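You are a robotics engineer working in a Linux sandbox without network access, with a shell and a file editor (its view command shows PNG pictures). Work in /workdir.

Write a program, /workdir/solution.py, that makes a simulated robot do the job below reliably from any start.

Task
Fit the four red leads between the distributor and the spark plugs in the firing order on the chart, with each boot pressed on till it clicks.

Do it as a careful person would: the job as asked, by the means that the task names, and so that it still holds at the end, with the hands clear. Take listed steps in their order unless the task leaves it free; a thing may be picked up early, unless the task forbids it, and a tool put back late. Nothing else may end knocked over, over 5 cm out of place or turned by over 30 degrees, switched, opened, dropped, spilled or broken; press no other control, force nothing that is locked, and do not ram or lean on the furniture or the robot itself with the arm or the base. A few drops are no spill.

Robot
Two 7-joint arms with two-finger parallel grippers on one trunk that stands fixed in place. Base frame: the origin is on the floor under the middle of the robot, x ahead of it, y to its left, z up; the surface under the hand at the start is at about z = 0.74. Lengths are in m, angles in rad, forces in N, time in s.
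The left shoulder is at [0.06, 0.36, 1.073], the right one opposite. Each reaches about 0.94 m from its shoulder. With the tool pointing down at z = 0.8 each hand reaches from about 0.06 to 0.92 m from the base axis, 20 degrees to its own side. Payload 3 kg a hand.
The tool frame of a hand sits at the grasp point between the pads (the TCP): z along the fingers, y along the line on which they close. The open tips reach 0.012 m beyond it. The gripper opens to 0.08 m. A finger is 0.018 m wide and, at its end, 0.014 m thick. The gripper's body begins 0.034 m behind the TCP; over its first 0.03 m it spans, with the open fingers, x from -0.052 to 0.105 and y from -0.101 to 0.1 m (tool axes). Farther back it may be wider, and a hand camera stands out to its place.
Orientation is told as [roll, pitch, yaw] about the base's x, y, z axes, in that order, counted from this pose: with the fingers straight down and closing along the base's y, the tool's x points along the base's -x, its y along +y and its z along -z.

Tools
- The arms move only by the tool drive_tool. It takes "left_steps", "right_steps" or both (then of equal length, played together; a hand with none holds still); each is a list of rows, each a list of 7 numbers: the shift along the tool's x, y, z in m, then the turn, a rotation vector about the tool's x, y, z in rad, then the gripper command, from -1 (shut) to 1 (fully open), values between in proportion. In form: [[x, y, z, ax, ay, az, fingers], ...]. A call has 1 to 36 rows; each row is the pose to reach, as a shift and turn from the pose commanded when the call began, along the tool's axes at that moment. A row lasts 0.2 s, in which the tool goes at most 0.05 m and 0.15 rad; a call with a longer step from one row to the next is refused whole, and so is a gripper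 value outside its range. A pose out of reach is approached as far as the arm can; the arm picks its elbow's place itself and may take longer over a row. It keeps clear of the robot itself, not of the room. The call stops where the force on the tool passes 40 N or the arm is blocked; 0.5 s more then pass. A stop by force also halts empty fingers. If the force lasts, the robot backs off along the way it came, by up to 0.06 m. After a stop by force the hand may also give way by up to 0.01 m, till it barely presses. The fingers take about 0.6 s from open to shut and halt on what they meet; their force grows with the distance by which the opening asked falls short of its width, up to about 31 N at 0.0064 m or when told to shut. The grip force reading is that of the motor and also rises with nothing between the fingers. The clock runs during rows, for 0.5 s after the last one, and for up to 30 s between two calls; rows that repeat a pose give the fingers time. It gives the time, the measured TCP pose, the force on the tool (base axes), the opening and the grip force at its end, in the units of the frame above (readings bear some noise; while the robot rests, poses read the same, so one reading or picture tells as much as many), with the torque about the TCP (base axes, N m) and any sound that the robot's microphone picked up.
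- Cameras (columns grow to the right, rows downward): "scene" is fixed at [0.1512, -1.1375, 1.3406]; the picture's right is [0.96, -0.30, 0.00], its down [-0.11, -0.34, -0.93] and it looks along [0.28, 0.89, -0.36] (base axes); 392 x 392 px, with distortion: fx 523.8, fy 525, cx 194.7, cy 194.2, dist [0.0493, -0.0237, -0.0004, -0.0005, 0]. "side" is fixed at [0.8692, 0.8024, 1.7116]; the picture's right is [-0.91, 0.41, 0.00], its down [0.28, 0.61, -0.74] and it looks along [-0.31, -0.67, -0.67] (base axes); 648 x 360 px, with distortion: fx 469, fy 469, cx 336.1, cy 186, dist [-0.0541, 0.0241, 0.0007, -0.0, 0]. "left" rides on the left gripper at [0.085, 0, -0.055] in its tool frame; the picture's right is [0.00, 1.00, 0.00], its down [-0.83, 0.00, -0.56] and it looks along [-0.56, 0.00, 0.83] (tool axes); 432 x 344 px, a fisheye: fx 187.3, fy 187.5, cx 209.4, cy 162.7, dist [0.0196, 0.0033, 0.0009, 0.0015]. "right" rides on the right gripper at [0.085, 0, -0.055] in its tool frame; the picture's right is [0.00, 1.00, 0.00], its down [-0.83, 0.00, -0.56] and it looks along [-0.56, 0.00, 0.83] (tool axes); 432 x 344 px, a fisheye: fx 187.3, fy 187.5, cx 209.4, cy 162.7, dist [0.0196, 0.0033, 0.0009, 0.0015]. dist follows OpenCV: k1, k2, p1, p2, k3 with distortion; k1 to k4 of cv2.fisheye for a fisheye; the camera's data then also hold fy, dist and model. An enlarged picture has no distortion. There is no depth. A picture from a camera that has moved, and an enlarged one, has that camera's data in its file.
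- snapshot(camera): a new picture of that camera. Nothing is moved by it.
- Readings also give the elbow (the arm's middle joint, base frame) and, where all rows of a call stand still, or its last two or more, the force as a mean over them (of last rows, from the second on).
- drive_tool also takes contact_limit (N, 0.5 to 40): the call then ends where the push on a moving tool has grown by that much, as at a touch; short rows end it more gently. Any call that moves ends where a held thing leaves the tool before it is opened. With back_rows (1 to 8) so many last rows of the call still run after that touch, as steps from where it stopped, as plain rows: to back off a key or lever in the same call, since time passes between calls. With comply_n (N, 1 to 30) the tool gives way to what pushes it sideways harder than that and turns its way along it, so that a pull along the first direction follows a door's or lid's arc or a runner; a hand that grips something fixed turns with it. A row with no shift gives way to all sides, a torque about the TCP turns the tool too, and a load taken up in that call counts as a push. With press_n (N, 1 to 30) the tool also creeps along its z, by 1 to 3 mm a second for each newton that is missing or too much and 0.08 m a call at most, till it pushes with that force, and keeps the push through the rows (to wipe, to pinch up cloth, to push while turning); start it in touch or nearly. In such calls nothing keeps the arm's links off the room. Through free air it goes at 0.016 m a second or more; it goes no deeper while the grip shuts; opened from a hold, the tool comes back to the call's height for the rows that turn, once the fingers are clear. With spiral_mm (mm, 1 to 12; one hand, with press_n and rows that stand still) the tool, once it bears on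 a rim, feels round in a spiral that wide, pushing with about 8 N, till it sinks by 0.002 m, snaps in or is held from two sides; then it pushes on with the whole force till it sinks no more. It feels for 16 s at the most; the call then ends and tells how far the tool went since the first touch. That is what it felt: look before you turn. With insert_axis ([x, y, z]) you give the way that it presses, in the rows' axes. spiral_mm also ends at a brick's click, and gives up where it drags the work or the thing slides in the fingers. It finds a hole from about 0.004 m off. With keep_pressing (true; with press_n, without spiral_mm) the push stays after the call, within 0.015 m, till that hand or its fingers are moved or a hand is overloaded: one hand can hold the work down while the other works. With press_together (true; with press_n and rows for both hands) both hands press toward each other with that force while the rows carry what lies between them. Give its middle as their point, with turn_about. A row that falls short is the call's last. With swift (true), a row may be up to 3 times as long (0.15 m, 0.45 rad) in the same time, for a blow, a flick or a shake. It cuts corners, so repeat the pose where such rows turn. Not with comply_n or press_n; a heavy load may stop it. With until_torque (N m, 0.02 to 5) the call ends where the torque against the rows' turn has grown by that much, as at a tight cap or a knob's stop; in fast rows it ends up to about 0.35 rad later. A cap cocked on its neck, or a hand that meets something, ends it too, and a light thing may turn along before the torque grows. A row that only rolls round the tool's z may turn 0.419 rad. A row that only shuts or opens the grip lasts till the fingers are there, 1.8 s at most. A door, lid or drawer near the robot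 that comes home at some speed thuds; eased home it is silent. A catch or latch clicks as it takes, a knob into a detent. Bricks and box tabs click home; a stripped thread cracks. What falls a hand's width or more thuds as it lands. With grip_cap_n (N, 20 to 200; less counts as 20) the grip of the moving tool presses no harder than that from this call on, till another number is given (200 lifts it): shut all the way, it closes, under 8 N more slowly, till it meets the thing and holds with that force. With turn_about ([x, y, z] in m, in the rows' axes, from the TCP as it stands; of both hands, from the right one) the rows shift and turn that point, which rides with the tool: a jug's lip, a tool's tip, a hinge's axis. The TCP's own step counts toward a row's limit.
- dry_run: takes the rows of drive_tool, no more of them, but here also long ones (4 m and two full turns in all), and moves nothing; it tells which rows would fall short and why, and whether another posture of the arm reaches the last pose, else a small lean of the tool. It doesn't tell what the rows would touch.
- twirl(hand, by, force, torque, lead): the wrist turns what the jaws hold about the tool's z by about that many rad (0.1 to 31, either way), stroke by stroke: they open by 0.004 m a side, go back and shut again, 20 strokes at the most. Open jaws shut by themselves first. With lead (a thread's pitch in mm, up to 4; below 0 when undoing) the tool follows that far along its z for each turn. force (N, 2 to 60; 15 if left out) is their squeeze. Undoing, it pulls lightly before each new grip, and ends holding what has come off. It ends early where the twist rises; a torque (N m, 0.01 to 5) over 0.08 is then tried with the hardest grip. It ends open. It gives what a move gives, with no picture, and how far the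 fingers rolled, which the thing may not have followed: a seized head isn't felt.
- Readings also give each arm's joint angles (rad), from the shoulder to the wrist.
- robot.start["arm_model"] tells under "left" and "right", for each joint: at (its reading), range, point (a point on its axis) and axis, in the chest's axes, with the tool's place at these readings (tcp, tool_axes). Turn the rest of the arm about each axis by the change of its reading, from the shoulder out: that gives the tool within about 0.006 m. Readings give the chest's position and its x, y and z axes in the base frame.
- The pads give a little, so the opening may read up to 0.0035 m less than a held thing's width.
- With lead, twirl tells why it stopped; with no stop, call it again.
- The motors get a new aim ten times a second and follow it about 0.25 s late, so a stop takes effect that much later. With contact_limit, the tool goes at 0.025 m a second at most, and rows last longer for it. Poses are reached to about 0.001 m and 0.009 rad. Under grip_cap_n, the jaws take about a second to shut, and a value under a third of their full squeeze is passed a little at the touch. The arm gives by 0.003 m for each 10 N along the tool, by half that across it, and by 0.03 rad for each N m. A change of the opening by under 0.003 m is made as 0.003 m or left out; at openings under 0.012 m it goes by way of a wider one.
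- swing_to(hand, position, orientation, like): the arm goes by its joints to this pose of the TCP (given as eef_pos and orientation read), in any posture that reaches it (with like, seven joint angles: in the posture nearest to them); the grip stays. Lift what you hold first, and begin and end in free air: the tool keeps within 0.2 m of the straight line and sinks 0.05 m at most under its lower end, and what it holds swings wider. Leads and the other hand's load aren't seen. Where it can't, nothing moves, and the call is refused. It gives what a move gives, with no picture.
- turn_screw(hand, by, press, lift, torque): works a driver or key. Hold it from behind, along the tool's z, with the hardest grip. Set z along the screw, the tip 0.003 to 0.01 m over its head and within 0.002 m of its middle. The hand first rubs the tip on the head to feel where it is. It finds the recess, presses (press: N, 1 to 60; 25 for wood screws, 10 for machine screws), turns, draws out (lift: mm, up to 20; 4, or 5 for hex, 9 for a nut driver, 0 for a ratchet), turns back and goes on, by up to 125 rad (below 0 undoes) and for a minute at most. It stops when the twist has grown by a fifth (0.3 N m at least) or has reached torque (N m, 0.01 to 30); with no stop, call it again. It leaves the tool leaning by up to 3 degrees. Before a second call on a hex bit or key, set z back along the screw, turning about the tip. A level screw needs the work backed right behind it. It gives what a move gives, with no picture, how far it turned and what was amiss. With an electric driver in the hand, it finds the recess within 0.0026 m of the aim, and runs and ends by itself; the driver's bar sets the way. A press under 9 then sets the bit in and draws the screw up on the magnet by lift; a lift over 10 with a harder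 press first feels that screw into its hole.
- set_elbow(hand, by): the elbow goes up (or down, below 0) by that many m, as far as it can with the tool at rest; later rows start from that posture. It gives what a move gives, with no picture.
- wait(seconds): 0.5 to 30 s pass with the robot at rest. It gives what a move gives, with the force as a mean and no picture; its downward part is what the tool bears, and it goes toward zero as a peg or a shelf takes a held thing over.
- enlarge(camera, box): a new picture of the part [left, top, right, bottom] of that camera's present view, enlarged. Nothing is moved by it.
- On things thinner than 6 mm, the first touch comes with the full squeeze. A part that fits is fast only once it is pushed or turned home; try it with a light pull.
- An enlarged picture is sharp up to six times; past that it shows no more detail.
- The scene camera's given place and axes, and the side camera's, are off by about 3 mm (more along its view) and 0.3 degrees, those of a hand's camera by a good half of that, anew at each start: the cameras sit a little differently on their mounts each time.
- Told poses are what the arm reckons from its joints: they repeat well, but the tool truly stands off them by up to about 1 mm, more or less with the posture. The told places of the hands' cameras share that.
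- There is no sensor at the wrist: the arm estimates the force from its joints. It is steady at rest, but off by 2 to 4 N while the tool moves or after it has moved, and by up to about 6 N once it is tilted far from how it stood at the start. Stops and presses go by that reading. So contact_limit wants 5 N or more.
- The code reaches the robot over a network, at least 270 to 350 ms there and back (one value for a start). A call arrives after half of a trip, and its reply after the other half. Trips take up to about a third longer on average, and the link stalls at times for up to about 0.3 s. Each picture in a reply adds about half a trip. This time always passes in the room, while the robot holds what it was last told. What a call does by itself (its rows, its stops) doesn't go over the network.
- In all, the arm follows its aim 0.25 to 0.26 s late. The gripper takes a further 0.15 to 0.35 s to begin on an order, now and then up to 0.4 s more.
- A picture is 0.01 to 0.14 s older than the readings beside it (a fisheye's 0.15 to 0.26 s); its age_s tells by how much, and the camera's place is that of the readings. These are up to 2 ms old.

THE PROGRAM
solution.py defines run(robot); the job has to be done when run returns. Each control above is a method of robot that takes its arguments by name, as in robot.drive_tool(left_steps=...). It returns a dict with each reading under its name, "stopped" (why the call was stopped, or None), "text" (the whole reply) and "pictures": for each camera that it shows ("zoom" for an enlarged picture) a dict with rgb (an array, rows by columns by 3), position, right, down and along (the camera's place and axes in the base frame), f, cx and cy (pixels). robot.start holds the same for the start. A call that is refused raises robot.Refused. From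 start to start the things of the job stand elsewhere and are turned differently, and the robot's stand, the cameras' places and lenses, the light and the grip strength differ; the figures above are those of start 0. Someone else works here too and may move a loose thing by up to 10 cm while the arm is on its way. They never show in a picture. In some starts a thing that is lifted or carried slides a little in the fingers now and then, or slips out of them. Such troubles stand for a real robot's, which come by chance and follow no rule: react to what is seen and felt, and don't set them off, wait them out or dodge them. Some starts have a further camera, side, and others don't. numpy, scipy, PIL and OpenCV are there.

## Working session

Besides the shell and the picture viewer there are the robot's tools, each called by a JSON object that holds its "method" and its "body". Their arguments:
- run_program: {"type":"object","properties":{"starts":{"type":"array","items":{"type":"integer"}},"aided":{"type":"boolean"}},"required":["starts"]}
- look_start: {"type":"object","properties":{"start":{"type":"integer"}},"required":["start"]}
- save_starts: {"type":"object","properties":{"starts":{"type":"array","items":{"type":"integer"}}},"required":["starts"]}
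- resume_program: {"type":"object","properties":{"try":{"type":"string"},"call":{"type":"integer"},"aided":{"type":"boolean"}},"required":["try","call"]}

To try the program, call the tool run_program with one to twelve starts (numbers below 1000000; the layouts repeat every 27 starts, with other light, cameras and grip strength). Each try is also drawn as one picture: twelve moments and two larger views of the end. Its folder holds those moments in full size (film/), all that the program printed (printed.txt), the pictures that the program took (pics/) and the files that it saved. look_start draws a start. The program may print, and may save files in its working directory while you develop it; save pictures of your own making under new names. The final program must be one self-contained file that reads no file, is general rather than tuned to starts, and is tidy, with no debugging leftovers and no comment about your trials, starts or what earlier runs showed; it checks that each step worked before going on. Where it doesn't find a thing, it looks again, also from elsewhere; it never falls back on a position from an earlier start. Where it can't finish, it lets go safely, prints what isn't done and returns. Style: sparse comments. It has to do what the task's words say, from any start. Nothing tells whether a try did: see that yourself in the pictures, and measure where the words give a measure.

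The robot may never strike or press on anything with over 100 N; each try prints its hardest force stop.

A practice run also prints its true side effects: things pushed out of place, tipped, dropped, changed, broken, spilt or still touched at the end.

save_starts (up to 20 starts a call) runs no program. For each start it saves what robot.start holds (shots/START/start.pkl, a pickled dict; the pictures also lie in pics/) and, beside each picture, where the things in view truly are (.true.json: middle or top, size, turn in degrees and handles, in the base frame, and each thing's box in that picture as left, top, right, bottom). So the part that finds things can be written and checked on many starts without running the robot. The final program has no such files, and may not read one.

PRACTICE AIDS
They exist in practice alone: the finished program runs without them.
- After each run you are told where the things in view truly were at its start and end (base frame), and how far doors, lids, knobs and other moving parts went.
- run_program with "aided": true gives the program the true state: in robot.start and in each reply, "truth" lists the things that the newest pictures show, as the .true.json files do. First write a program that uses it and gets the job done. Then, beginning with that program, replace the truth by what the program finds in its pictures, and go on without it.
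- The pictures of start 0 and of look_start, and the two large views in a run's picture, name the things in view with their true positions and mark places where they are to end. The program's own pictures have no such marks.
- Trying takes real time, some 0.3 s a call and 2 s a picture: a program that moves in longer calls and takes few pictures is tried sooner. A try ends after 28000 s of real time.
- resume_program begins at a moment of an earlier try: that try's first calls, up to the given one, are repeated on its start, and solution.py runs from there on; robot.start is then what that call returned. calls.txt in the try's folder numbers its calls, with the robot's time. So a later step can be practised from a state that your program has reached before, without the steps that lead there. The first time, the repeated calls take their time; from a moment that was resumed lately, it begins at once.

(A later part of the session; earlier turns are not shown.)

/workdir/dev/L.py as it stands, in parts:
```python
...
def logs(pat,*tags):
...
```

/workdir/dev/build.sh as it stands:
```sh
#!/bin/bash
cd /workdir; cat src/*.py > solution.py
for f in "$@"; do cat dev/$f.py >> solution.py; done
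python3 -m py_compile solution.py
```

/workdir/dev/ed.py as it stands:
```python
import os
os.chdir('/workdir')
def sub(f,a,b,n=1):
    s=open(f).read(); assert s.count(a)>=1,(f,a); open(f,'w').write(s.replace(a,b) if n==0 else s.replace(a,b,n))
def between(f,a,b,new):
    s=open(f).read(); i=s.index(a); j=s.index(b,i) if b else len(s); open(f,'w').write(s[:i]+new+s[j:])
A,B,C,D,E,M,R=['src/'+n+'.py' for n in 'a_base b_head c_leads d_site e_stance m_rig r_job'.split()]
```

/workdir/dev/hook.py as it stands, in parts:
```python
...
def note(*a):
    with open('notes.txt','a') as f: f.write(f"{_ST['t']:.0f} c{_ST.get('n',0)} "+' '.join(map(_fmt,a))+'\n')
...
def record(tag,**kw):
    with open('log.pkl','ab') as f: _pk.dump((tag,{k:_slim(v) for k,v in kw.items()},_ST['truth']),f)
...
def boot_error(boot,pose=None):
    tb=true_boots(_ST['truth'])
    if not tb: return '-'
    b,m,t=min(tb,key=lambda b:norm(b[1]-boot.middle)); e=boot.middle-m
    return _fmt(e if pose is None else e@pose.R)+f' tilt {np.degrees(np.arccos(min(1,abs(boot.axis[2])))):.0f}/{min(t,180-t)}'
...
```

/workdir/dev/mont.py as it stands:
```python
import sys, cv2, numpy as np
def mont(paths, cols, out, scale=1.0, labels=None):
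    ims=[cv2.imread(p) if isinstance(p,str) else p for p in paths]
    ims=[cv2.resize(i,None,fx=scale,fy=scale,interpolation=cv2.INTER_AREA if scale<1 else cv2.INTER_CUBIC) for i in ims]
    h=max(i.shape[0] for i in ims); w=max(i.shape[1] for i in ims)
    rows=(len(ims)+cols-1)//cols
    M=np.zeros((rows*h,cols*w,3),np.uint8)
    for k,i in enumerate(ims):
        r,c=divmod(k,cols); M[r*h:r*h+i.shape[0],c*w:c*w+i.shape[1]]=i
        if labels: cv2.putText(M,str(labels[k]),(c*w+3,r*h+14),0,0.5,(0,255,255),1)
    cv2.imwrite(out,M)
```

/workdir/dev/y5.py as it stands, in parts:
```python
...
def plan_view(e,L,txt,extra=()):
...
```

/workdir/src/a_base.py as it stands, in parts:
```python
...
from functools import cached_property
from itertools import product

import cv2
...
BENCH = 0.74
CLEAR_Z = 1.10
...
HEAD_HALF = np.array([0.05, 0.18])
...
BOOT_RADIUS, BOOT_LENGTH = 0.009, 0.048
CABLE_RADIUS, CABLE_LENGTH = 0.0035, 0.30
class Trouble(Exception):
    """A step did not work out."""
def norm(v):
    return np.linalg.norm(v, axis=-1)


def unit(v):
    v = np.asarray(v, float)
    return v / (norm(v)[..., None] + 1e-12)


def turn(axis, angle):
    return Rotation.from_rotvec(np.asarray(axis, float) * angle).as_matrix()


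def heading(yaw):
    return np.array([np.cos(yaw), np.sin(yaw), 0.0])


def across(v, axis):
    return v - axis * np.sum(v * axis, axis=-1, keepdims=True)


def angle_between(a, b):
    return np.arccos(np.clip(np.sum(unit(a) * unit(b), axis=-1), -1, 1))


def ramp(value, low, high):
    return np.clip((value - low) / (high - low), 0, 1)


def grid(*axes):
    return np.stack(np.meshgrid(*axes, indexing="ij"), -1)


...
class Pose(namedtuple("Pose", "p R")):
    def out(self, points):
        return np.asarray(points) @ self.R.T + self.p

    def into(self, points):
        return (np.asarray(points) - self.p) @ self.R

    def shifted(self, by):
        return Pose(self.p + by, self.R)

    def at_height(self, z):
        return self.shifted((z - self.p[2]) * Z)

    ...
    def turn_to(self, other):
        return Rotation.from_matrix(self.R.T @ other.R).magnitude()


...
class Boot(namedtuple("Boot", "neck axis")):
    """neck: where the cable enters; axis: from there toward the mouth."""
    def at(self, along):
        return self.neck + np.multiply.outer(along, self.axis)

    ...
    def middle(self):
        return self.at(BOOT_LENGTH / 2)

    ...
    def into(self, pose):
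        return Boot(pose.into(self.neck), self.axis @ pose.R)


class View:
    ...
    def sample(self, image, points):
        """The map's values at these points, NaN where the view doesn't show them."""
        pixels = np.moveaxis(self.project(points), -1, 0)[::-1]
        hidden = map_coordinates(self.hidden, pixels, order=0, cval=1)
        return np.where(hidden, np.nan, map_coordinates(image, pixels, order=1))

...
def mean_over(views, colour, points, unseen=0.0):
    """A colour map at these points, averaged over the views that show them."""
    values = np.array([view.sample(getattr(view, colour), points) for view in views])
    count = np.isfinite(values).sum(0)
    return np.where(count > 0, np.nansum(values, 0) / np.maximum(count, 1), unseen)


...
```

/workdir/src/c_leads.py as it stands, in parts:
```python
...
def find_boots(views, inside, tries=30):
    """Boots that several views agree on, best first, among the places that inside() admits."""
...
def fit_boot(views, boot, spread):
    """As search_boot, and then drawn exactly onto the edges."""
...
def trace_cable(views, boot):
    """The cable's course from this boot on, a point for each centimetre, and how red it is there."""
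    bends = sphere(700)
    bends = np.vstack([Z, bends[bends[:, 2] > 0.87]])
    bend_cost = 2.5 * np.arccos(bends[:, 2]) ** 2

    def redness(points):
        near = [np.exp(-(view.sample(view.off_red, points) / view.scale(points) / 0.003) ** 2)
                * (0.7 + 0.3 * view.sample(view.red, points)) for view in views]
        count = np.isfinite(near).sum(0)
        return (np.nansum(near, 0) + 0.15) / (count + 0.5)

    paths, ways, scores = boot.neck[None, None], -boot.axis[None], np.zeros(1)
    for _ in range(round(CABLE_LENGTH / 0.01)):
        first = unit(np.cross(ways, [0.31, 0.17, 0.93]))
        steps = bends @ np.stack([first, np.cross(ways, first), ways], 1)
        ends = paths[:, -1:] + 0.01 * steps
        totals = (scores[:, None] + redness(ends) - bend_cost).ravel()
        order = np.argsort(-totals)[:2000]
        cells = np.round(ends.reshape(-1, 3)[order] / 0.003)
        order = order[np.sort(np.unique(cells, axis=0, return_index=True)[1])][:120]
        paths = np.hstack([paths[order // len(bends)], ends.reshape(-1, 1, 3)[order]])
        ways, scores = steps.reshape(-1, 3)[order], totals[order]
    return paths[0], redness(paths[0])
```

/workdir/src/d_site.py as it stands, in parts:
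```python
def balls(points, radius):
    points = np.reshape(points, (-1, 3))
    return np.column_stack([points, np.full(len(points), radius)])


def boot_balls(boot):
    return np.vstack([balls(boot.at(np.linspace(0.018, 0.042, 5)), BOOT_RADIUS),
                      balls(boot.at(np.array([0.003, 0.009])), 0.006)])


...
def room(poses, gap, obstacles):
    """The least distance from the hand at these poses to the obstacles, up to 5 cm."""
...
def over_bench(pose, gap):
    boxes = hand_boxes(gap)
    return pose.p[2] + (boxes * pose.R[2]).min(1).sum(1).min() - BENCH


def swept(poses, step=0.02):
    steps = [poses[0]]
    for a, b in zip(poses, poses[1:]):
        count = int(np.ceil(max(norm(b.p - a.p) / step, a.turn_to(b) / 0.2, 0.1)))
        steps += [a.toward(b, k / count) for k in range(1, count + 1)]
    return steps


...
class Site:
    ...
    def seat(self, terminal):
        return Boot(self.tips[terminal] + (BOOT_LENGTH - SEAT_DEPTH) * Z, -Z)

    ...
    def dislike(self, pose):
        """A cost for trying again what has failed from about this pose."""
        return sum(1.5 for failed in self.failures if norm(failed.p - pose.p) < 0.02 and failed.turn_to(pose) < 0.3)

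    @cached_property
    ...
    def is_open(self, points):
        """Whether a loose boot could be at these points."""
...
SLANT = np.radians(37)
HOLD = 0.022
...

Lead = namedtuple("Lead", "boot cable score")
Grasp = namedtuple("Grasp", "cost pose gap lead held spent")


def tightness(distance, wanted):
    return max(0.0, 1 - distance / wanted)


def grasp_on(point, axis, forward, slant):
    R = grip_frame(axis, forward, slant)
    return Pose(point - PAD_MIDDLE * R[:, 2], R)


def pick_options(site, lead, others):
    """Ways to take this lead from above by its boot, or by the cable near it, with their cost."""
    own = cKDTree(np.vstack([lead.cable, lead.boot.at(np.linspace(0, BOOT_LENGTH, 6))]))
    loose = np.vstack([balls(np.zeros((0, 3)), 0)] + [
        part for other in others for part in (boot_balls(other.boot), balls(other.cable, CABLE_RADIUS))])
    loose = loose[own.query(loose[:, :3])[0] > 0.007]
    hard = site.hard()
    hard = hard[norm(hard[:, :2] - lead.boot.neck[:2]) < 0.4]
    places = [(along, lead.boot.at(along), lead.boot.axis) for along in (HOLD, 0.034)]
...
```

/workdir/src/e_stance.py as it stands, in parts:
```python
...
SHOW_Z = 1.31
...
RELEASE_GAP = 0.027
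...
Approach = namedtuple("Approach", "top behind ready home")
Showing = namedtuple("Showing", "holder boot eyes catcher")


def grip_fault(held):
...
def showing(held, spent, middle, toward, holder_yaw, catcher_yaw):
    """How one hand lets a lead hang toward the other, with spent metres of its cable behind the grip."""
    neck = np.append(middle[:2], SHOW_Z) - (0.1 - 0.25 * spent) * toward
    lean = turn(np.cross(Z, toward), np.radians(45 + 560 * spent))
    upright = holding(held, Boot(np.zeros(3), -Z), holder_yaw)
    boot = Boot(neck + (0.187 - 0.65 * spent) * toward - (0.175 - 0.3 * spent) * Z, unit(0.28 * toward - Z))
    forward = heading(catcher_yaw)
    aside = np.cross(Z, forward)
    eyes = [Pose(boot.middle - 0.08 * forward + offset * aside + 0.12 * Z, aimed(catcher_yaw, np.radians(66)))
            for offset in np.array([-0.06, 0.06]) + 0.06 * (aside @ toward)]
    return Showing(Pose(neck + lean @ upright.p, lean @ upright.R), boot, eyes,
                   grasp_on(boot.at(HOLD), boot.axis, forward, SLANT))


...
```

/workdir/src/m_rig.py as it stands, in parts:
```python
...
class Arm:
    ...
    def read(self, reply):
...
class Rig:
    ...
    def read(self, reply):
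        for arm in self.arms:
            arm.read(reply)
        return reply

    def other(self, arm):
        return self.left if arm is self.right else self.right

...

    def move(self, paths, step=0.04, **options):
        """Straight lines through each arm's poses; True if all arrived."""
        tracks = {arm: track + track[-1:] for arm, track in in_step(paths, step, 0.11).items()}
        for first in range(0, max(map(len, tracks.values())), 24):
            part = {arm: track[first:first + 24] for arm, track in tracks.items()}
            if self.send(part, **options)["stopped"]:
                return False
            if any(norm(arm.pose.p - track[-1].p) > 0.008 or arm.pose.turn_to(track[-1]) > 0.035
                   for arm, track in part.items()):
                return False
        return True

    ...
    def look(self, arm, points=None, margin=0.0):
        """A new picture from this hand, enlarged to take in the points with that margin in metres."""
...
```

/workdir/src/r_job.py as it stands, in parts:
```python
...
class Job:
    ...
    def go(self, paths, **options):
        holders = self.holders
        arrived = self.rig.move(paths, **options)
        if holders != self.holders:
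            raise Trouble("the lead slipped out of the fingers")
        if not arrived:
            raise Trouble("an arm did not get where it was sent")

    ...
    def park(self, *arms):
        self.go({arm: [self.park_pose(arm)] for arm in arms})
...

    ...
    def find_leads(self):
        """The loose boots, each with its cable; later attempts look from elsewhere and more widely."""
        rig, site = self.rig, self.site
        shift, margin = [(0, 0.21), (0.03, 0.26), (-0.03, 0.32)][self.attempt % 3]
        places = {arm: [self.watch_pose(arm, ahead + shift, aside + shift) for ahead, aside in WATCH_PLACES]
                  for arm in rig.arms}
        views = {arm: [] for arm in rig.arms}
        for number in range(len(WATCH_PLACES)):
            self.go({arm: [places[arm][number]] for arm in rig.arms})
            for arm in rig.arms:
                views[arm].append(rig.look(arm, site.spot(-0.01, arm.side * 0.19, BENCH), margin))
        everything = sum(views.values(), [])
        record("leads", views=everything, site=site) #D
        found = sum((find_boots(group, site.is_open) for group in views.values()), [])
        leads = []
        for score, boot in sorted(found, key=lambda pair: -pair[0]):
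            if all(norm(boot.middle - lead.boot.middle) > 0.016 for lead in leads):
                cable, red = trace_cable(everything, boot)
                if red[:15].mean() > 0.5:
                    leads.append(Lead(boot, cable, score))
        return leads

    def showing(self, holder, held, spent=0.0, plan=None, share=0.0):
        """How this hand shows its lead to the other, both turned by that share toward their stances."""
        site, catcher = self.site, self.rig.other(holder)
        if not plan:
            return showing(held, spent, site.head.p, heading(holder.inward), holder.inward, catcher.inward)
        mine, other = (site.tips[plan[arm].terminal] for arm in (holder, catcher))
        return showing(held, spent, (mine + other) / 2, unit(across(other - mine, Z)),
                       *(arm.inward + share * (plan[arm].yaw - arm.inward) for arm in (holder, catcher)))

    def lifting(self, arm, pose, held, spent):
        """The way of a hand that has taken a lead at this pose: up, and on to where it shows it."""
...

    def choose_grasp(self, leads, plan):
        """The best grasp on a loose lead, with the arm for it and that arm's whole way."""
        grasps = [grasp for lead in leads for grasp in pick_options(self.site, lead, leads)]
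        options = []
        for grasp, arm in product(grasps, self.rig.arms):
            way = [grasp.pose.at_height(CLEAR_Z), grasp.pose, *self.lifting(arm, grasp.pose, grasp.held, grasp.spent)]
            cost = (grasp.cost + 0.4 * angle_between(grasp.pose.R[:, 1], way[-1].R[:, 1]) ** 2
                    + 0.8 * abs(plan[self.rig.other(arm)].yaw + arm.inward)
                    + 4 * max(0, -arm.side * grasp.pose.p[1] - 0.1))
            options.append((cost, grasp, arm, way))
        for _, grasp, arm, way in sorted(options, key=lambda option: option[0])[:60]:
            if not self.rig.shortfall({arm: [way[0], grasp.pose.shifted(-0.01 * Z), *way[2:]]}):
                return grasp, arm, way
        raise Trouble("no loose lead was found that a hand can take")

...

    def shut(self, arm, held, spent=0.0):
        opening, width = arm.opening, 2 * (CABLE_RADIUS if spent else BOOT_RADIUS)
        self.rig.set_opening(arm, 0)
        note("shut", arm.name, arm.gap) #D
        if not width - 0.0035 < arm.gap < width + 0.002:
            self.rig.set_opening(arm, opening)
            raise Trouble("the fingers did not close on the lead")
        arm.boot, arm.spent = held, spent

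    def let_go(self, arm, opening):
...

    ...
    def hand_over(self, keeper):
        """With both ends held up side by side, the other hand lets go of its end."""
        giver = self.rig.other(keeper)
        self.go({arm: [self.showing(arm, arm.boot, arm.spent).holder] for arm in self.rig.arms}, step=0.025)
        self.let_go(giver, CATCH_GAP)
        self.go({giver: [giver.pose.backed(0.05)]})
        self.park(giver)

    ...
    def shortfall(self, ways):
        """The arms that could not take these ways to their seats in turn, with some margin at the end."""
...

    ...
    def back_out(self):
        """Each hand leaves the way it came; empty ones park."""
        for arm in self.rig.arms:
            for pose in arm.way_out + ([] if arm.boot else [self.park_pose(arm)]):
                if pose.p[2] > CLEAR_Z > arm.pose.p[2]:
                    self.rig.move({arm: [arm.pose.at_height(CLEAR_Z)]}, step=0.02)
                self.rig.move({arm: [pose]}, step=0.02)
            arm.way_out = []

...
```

View /workdir/dev/m1.png

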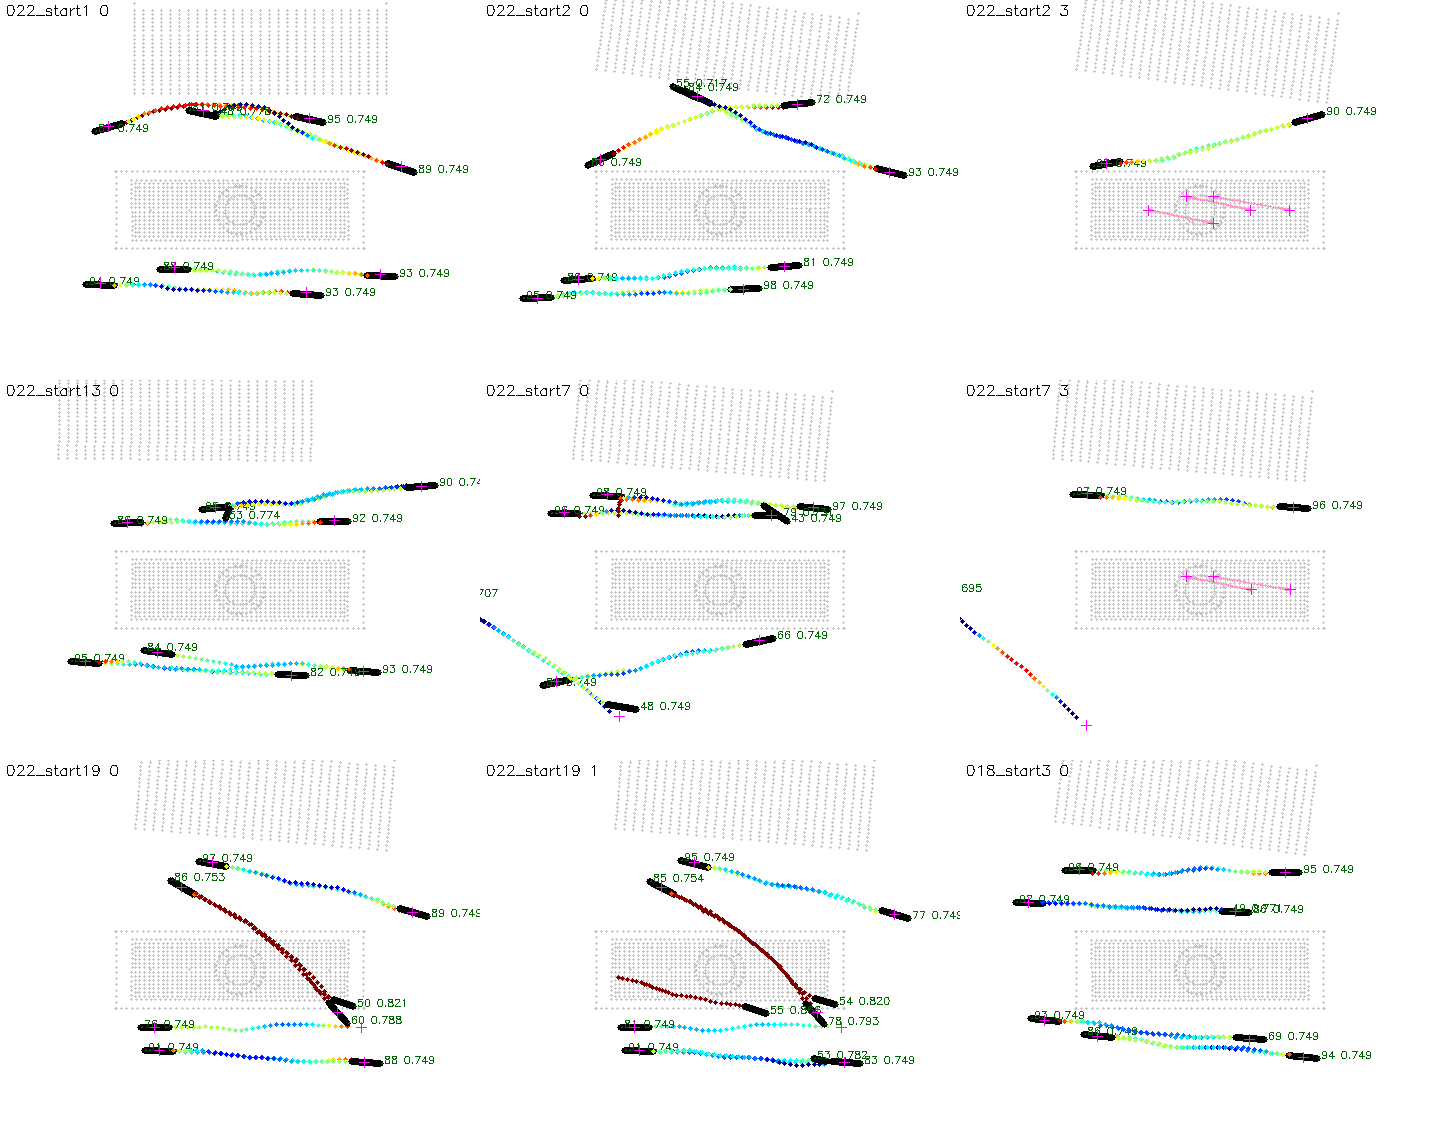

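```bash
cd /workdir && python3 - <<'EOF'
exec(open('/workdir/dev/ed.py').read())
sub(A,"from itertools import product\n","from heapq import heappop, heappush\nfrom itertools import islice, product\n")
sub(C,"""    return paths[0], redness(paths[0])
""","""    return paths[0], redness(paths[0])


def cable_end(views, spot):
    \"\"\"Follows the cable that lies at this spot to where it is lost, and supposes a boot there.\"\"\"
    ways = np.array([heading(yaw) for yaw in np.arange(0, np.pi, 0.1)])
    reach = np.linspace(-0.025, 0.025, 6)[:, None, None]
    cable, red = trace_cable(views, Boot(spot, ways[mean_over(views, "red", spot + reach * ways).sum(0).argmax()]))
    last = max(2, np.cumsum(red - 0.45).argmax())
    return Boot(cable[last], unit(cable[last] - cable[last - 2]))


def cable_shift(views, stretch):
    \"\"\"The level shift that lays this stretch of a traced cable on the red, and how red it is then.\"\"\"
    side = unit(np.cross(stretch[-1] - stretch[0], Z))
    offsets = np.arange(-0.009, 0.0091, 0.001)
    shifts = grid(offsets, [-0.004, 0, 0.004]) @ [side, Z]
    red = mean_over(views, "red", stretch + shifts[..., None, :]).mean(-1).max(1)
    weights = np.maximum(red - 0.8 * red.max(), 1e-9) * np.exp(-(offsets / 0.006) ** 2)
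    return side * np.average(offsets, weights=weights), red.max()
""")
sub(D,"""        return sum(1.5 for failed in self.failures if norm(failed.p - pose.p) < 0.02 and failed.turn_to(pose) < 0.3)
""","""        return sum(1.5 + 1.5 * (failed.turn_to(pose) < 0.3)
                   for failed in self.failures if norm(failed.p - pose.p) < 0.025)
""")
between(D,"Lead = namedtuple","def tightness","""Lead = namedtuple("Lead", "boot cable score")
Idea = namedtuple("Idea", "cost lead along slant roll skew")
Grasp = namedtuple("Grasp", "cost pose gap lead held spent")


""")
between(D,"def pick_options",None,'''def cheapest(options, work_out):
    """What work_out makes of sorted options, cheapest first; it may only add to their cost."""
    ready = []
    for number, option in enumerate(options):
        while ready and ready[0][0] <= option.cost:
            yield heappop(ready)[-1]
        for variant, result in enumerate(work_out(option)):
            heappush(ready, (result.cost, number, variant, result))
    yield from (entry[-1] for entry in sorted(ready))


def loose_leads(site, groups):
    """The leads lying about, once for each end; a score of zero means that its boot was not seen."""
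    views, leads = sum(groups, []), []
    fitted = np.array([site.seat(terminal).neck for terminal in site.seated] + [np.zeros(3)])

    def follow(boot, score):
        cable, red = trace_cable(views, boot)
        if red[:15 if score else 24].mean() > 0.5 and norm(cable[:, None] - fitted).min() > 0.02:
            leads.append(Lead(boot, cable, score))
        return cable

    found = sum((find_boots(group, site.is_open) for group in groups), [])
    for score, boot in sorted(found, key=lambda pair: -pair[0]):
        if all(norm(boot.middle - lead.boot.middle) > 0.016 for lead in leads):
            follow(boot, score)
    spots = site.head.out(grid(np.arange(-0.3, 0.3, 0.004), np.arange(-0.45, 0.45, 0.004), [0.005]).reshape(-1, 3))
    spots = spots[site.is_open(spots) & (sum(view.sample(view.red, spots) > 0.6 for view in views) >= 3)]
    known = [lead.cable for lead in leads]
    for _ in range(4):
        spots = spots[cKDTree(np.vstack([fitted, *known])).query(spots)[0] > 0.018]
        if len(spots) > 15:
            spot = spots[norm(spots - np.median(spots, axis=0)).argmin()]
            known += [spot, follow(cable_end(views, spot), 0)]
    return leads


def urgency(site, lead):
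    """Leads on the head or over the bench's edge should go first, then those in front of the chart."""
    x, y, z = site.head.into(lead.cable).T
    astray = ((np.abs(x) < HEAD_HALF[0]) & (np.abs(y) < HEAD_HALF[1])).any() or (z < -0.012).sum() > 1
    return 5 * astray + 1.5 * (lead.cable[:, 0].mean() > site.head.p[0])


def grasp_ideas(site, lead):
    """Ways to take this lead from above, at so many metres along its boot or back along its cable."""
    trust = lead.score or 0.62
    doubt = 8 * tightness(trust, 0.8) - urgency(site, lead) * ramp(trust, 0.5, 0.65)
    if lead.score:
        doubt_boot = doubt + 1.5 * abs(lead.boot.axis[2]) + 1.5 * max(0.0, abs(lead.boot.axis[0]) - 0.5)
        for along, slant, roll, skew in product((HOLD, 0.034), np.radians([37, 18, 0, -12, -24]),
                                                np.radians([0, -7, 7]), np.radians(np.arange(-39, 40, 13))):
            cost = 0.3 * (along > HOLD) + (slant < SLANT) * (0.7 + 0.5 * abs(slant)) + 2 * abs(roll) + 3 * skew ** 2
            yield Idea(doubt_boot + cost, lead, along, slant, roll, skew)
    for k, skew in product(range(3, 16), np.radians(np.arange(-60, 61, 10))):
        if -0.004 < lead.cable[k, 2] - BENCH < 0.07:
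            yield Idea(doubt + 1.5 + 0.1 * k + 2 * skew ** 2, lead, -0.01 * k, 0, 0, skew)


def pick_options(site, leads):
    """Grasps on these leads that the hand has room for, cheapest first."""
    hard, soft = site.hard(), site.soft()
    loose = np.vstack([balls([], 0)] + [part for lead in leads
                                        for part in (boot_balls(lead.boot), balls(lead.cable, CABLE_RADIUS))])
    others = {id(lead): loose[cKDTree([*lead.cable, *boot_balls(lead.boot)[:, :3]]).query(loose[:, :3])[0] > 0.007]
              for lead in leads}

    def placed(idea):
        lead, spent = idea.lead, max(-idea.along, 0)
        point, axis = lead.boot.at(idea.along), lead.boot.axis
        if spent:
            k = round(spent / 0.01)
            point, axis = lead.cable[k], unit(lead.cable[k - 2] - lead.cable[k + 2])
            if point[2] < BENCH + 0.018:
                point, axis = np.append(point[:2], BENCH + CABLE_RADIUS), unit(across(axis, Z))
        gap = ((0.019 if spent else 0.032) + 0.018 * abs(np.sin(idea.skew))) / np.cos(idea.skew)
        way = turn(Z, idea.skew) @ axis
        pose = grasp_on(point, way, turn(way, idea.roll) @ -Z, idea.slant)
        least = max(0.001 - over_bench(pose, gap), 0)
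        for lift in {least, max(least, 0.005)}:
            raised = pose.shifted(lift * Z)
            firm = room([raised], gap, hard) if lift < 0.0085 else 0
            if firm > 0.001:
                cost = (2 * tightness(firm, 0.015) + 4 * tightness(firm, 0.008) + 40 * lift + site.dislike(raised)
                        + 4 * tightness(room([raised], gap, others[id(lead)]), 0.004))
                held = Boot(point - max(idea.along, 0) * way, way).into(raised)
                yield Grasp(idea.cost + cost, raised, gap, lead, held, spent)

    def reached(grasp):
        path = swept([grasp.pose.shifted(0.01 * Z), grasp.pose.shifted(0.3 * Z)], 0.025)
        if room(path, grasp.gap, hard) > 0.002:
            yield grasp._replace(cost=grasp.cost + 2 * tightness(room(path, grasp.gap, soft), 0.01))

    ideas = sorted((idea for lead in leads for idea in grasp_ideas(site, lead)), key=lambda idea: idea.cost)
    return cheapest(cheapest(ideas, placed), reached)
''')
sub(E,"""    neck = np.append(middle[:2], SHOW_Z) - (0.1 - 0.25 * spent) * toward
    lean = turn(np.cross(Z, toward), np.radians(45 + 560 * spent))
""","""    neck = np.append(middle[:2], SHOW_Z) - (0.1 - 0.2 * spent) * toward
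    lean = turn(np.cross(Z, toward), np.radians(45 + 300 * spent))
""")
sub(E,"""    boot = Boot(neck + (0.187 - 0.65 * spent) * toward - (0.175 - 0.3 * spent) * Z, unit(0.28 * toward - Z))
""","""    boot = Boot(neck + (0.187 - 0.35 * spent) * toward - (0.172 - 0.7 * spent) * Z,
                turn(np.cross(toward, Z), np.radians(16 + 200 * spent)) @ -Z)
""")
sub(E,'Showing = namedtuple("Showing", "holder boot eyes catcher")\n','Showing = namedtuple("Showing", "holder boot eyes catcher")\nPick = namedtuple("Pick", "cost grasp arm way")\n')
sub(M,'''    def move(self, paths, step=0.04, **options):
''','''    def move(self, paths, step=0.04, slack=0.008, **options):
''')
sub(M,"""            if any(norm(arm.pose.p - track[-1].p) > 0.008 or arm.pose.turn_to(track[-1]) > 0.035
""","""            if any(norm(arm.pose.p - track[-1].p) > slack or arm.pose.turn_to(track[-1]) > 4.5 * slack
""")
between(R,"""        everything = sum(views.values(), [])""","    def showing(self","""        record("leads", views=sum(views.values(), []), site=site) #D
        return loose_leads(site, list(views.values()))

""")
between(R,"    def choose_grasp","    def shut(self",'''    def choose_pick(self, leads, plan):
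        """The best grasp on a loose lead, with the arm for it and that arm's whole way."""
        def with_arm(grasp):
            pose = grasp.pose
            for arm in self.rig.arms:
                way = [pose.at_height(CLEAR_Z), pose, *self.lifting(arm, pose, grasp.held, grasp.spent)]
                cost = (0.4 * angle_between(pose.R[:, 1], way[-1].R[:, 1]) ** 2
                        + 0.8 * abs(plan[self.rig.other(arm)].yaw + arm.inward) + 4 * max(0, -arm.side * pose.p[1] - 0.1))
                yield Pick(grasp.cost + cost, grasp, arm, way)

        for pick in islice(cheapest(pick_options(self.site, leads), with_arm), 80):
            if not self.rig.shortfall({pick.arm: [pick.way[0], pick.way[1].shifted(-0.01 * Z), *pick.way[2:]]}):
                return pick
        raise Trouble("no loose lead was found that a hand can take")

    def look_closely(self, arm, grasp):
        """Brings the hand over the grasp, and corrects that by two close views."""
        pose, boot, views = grasp.pose, grasp.lead.boot, []
        stretch = grasp.lead.cable[round(grasp.spent / 0.01) + np.arange(-1, 2)]
        for path in ([pose.at_height(CLEAR_Z), pose.shifted(0.13 * Z)], [pose.shifted(0.04 * Z)]):
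            self.go({arm: path})
            views.append(self.rig.look(arm, stretch[1] if grasp.spent else boot.middle, 0.055))
        record("close", views=views, boot=boot, stretch=stretch, spent=grasp.spent) #D
        if grasp.spent:
            shift, match = cable_shift(views, stretch)
        else:
            free = 0.1 if abs(boot.middle[2] - BENCH - BOOT_RADIUS) < 0.001 else 1
            found, match = fit_boot(views, boot, [0.003, 0.003, 0.004 * free, 0.06, 0.06, 0.08 * free])
            shift = found.middle - boot.middle
        note("close", match, shift) #D
        if match < 0.5:
            raise Trouble("the lead is no longer where it was seen")
        return pose.shifted(shift)

    def pick(self, plan):
        """Takes a lead off the bench and holds it up."""
        rig = self.rig
        leads = self.find_leads()
        self.park(*rig.arms)
        _, grasp, arm, way = self.choose_pick(leads, plan)
        note("pick", len(leads), arm.name, grasp.cost, grasp.lead.score, grasp.spent, np.degrees(np.arcsin(grasp.held.axis[2])), grasp.gap, grasp.pose.p, "err", boot_error(grasp.lead.boot)) #D
        arm.opening, arm.way_out, self.trying = grasp.gap, way[:1], grasp.pose
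        pose = self.look_closely(arm, grasp)
        rig.move({arm: [pose.shifted(0.025 * Z), pose]}, contact_limit=8)
        if norm(arm.pose.p - pose.p) > 0.005:
            raise Trouble("the fingers met something on the way down")
        self.shut(arm, grasp.held, grasp.spent)
        self.go({arm: way[2:3]}, step=0.025, slack=0.04)
        arm.way_out, self.trying = [], None
        self.go({arm: way[3:]}, step=0.025, slack=0.04)

''')
sub(R,"""        self.go({arm: [self.showing(arm, arm.boot, arm.spent).holder] for arm in self.rig.arms}, step=0.025)
""","""        self.go({arm: [self.showing(arm, arm.boot).holder.shifted(0.65 * arm.spent * heading(arm.inward))]
                 for arm in self.rig.arms}, step=0.025)
""")
sub(R,"""        for arm in self.rig.arms:
            for pose in arm.way_out""","""        for arm in self.rig.arms:
            if not arm.boot and not arm.opening:
                self.let_go(arm, RELEASE_GAP)
            for pose in arm.way_out""")
EOF
cd dev && cat > y6.py <<'EOF'
from L import *
from y5 import plan_view
ims=[]
for run,i in eval(sys.argv[1]):
    e=list(logs(run,'leads'))[i]; t=time.process_time(); L=loose_leads(e.site,[e.views[:3],e.views[3:]]); t1=time.process_time()
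    if len(sys.argv)>2:
        fb=find_boots; import L as M; M.find_boots=lambda *a:[]; L=M.loose_leads(e.site,[e.views[:3],e.views[3:]]); M.find_boots=fb
    G=list(islice(pick_options(e.site,L),6)); t2=time.process_time()
    print(run,i,len(L),sum(l.score==0 for l in L),f'{t1-t:.1f}s {t2-t1:.1f}s',*[f'({g.cost:.1f} sp{g.spent:.2f} sl{np.degrees(np.arcsin(g.held.axis[2])):.0f} gap{g.gap*1000:.0f} room{1000*room([g.pose],g.gap,e.site.hard()):.0f})' for g in G[:2]])
    ims.append(plan_view(e,L,f'{run} {i}',[(g.pose,g.gap) for g in G[:1]]))
mont(ims,3,'m1.png')
EOF
time python3 y6.py "[('022_start1',0),('022_start2',0),('022_start2',3),('022_start13',0),('022_start7',0),('022_start7',3),('022_start19',0),('022_start19',1),('018_start3',0)]"
```

```text
022_start1 0 9 0 12.3s 0.1s (-0.7 sp0.00 sl-0 gap32 room34) (-0.6 sp0.00 sl-0 gap32 room35)
022_start2 0 9 0 12.6s 0.1s (-1.0 sp0.00 sl37 gap32 room13) (-1.0 sp0.00 sl37 gap32 room17)
022_start2 3 2 0 7.2s 0.5s (4.8 sp0.14 sl0 gap69 room8) (6.2 sp0.13 sl0 gap51 room5)
022_start13 0 9 0 12.0s 0.1s (-1.3 sp0.00 sl37 gap32 room50) (-1.1 sp0.00 sl37 gap37 room32)
022_start7 0 9 0 11.8s 0.1s (-1.7 sp0.14 sl0 gap22 room17) (-1.7 sp0.15 sl0 gap19 room18)
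022_start7 3 3 0 7.3s 0.5s (-1.2 sp0.15 sl0 gap22 room12) (-1.1 sp0.15 sl0 gap19 room10)
022_start19 0 8 0 10.8s 0.1s (-5.0 sp0.00 sl37 gap44 room14) (-5.0 sp0.00 sl37 gap44 room14)
022_start19 1 10 0 13.9s 0.2s (-4.9 sp0.00 sl0 gap37 room13) (-4.8 sp0.00 sl18 gap37 room14)
018_start3 0 9 0 11.8s 0.1s (-1.3 sp0.00 sl37 gap32 room24) (-1.1 sp0.00 sl37 gap37 room20)
real	1m47.653s
user	1m46.805s
sys	0m0.819s
```

View /workdir/dev/m1.png

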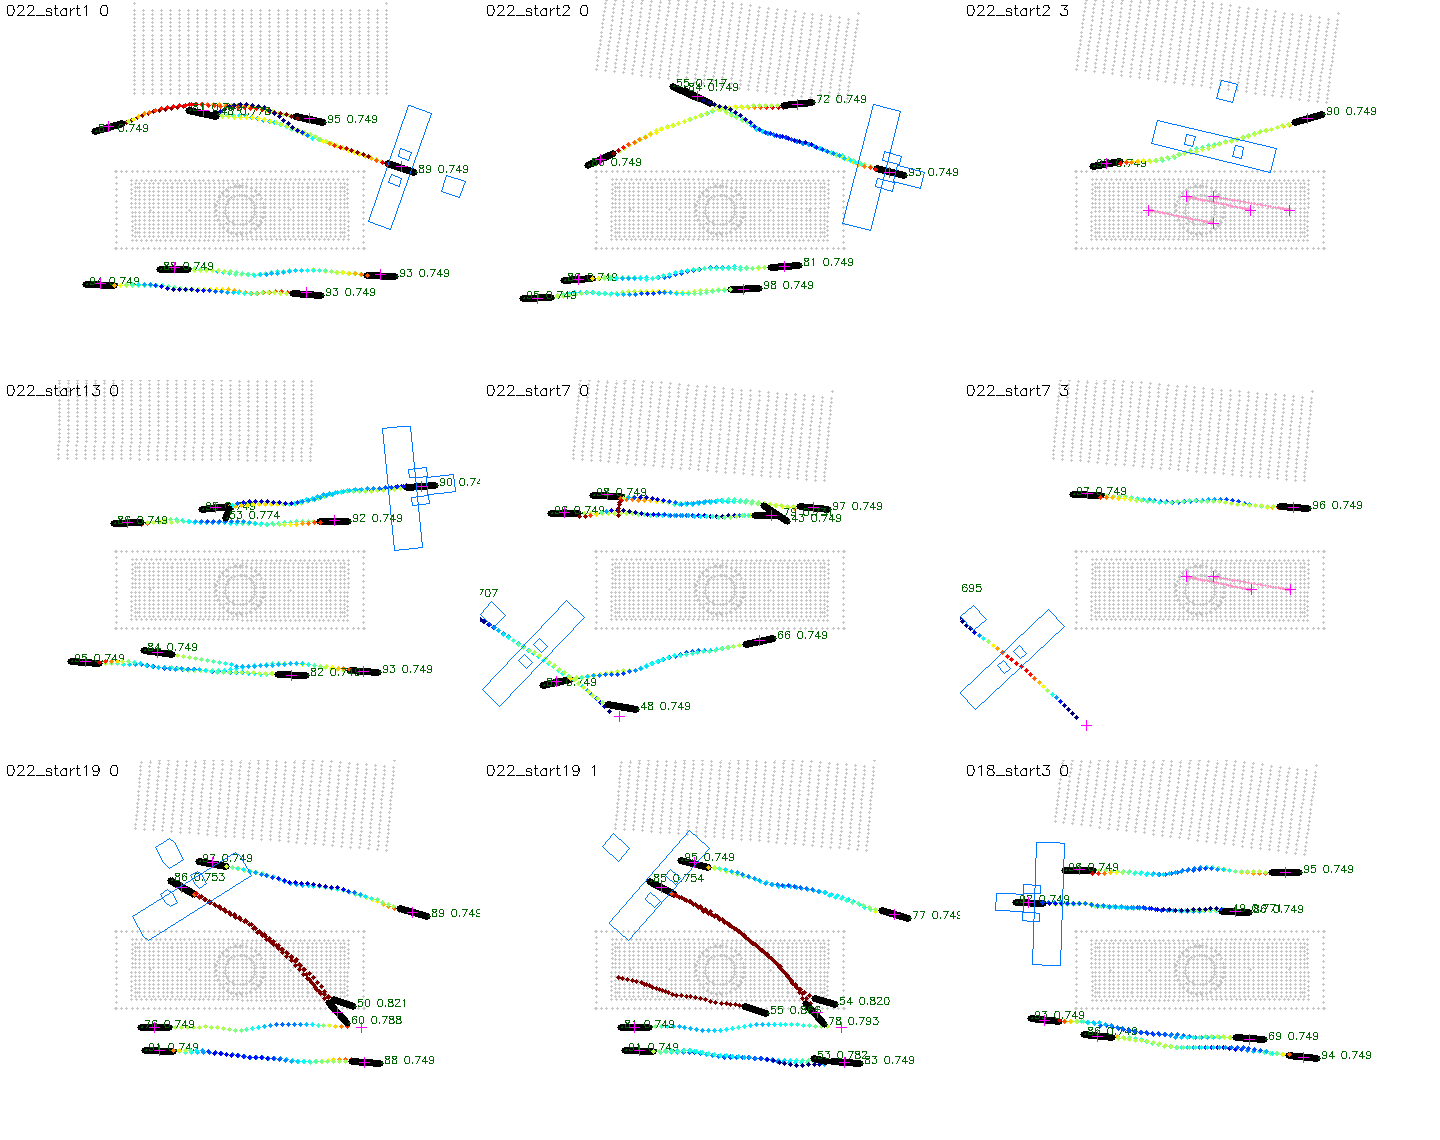

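```bash
cd /workdir/dev && cp m1.png m2.png && sed -i "s/'m1.png'/'m1.png' if len(sys.argv)<3 else 'm2.png'/" y6.py && time python3 y6.py "[('022_start1',0),('022_start2',3),('022_start7',0),('022_start7',3),('022_start19',1),('022_start0',3)]" nb
```

```text
022_start1 0 4 4 11.4s 1.6s (4.1 sp0.06 sl-0 gap32 room10) (4.2 sp0.06 sl-0 gap40 room12)
022_start2 3 1 1 6.7s 0.5s (7.3 sp0.15 sl0 gap69 room8) (9.1 sp0.13 sl0 gap51 room3)
022_start7 0 4 4 10.9s 1.9s (7.9 sp0.05 sl0 gap69 room5) (8.1 sp0.15 sl0 gap51 room7)
022_start7 3 4 4 7.0s 1.4s (0.3 sp0.07 sl0 gap19 room50) (0.4 sp0.07 sl0 gap22 room50)
022_start19 1 4 4 13.7s 1.6s (2.8 sp0.03 sl0 gap22 room19) (2.9 sp0.04 sl0 gap22 room15)
022_start0 3 1 1 6.3s 0.5s
real	1m6.010s
user	1m5.647s
sys	0m0.544s
```

View /workdir/dev/m2.png

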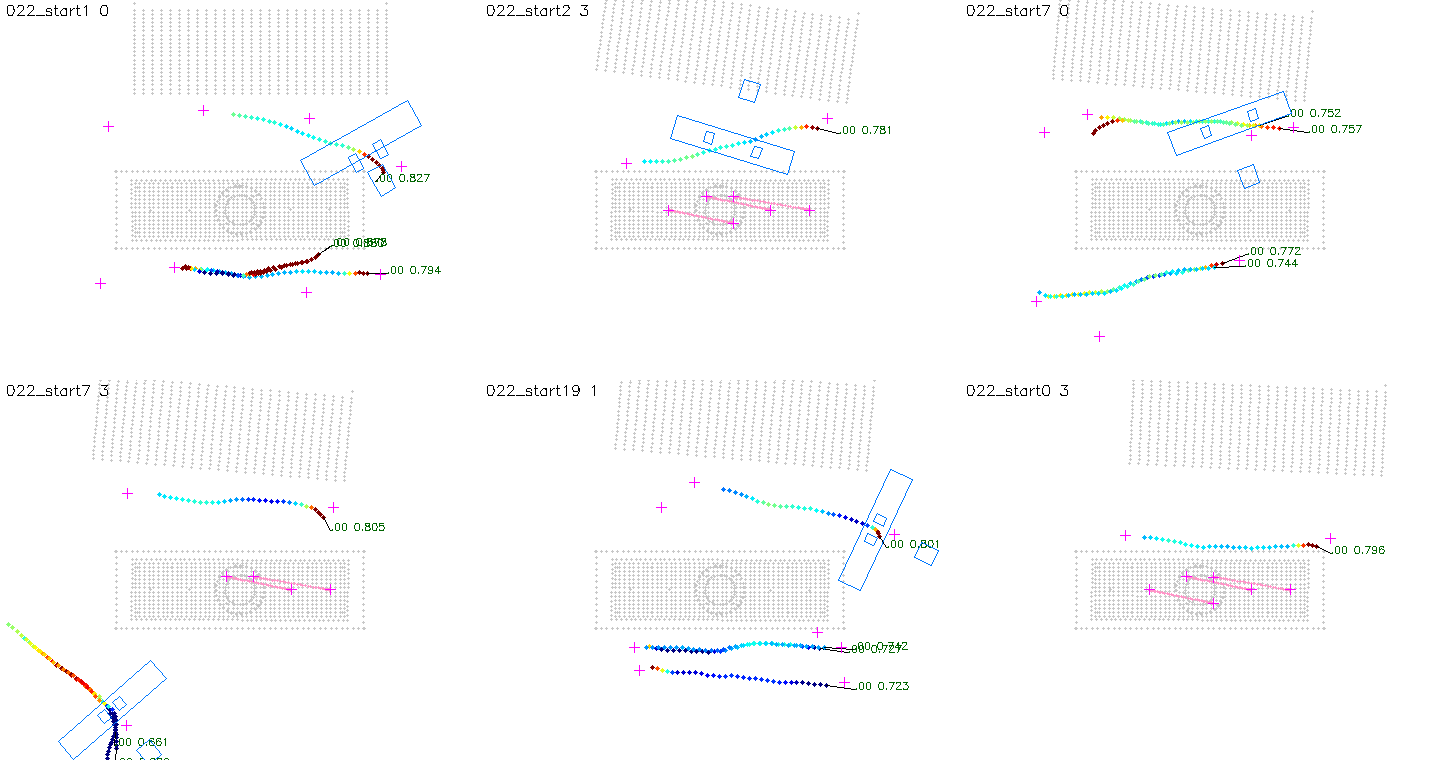

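```bash
cd /workdir && python3 - <<'EOF'
exec(open('/workdir/dev/ed.py').read())
sub(C,"last = max(2, np.cumsum(red - 0.45).argmax())","last = max(2, np.cumsum(red - 0.8 * red[:4].mean()).argmax())")
sub(D,"product(range(3, 16), np.radians","product(range(3 if lead.score else 10, 16), np.radians")
EOF
dev/build.sh hook
```

```text
(no output)
```

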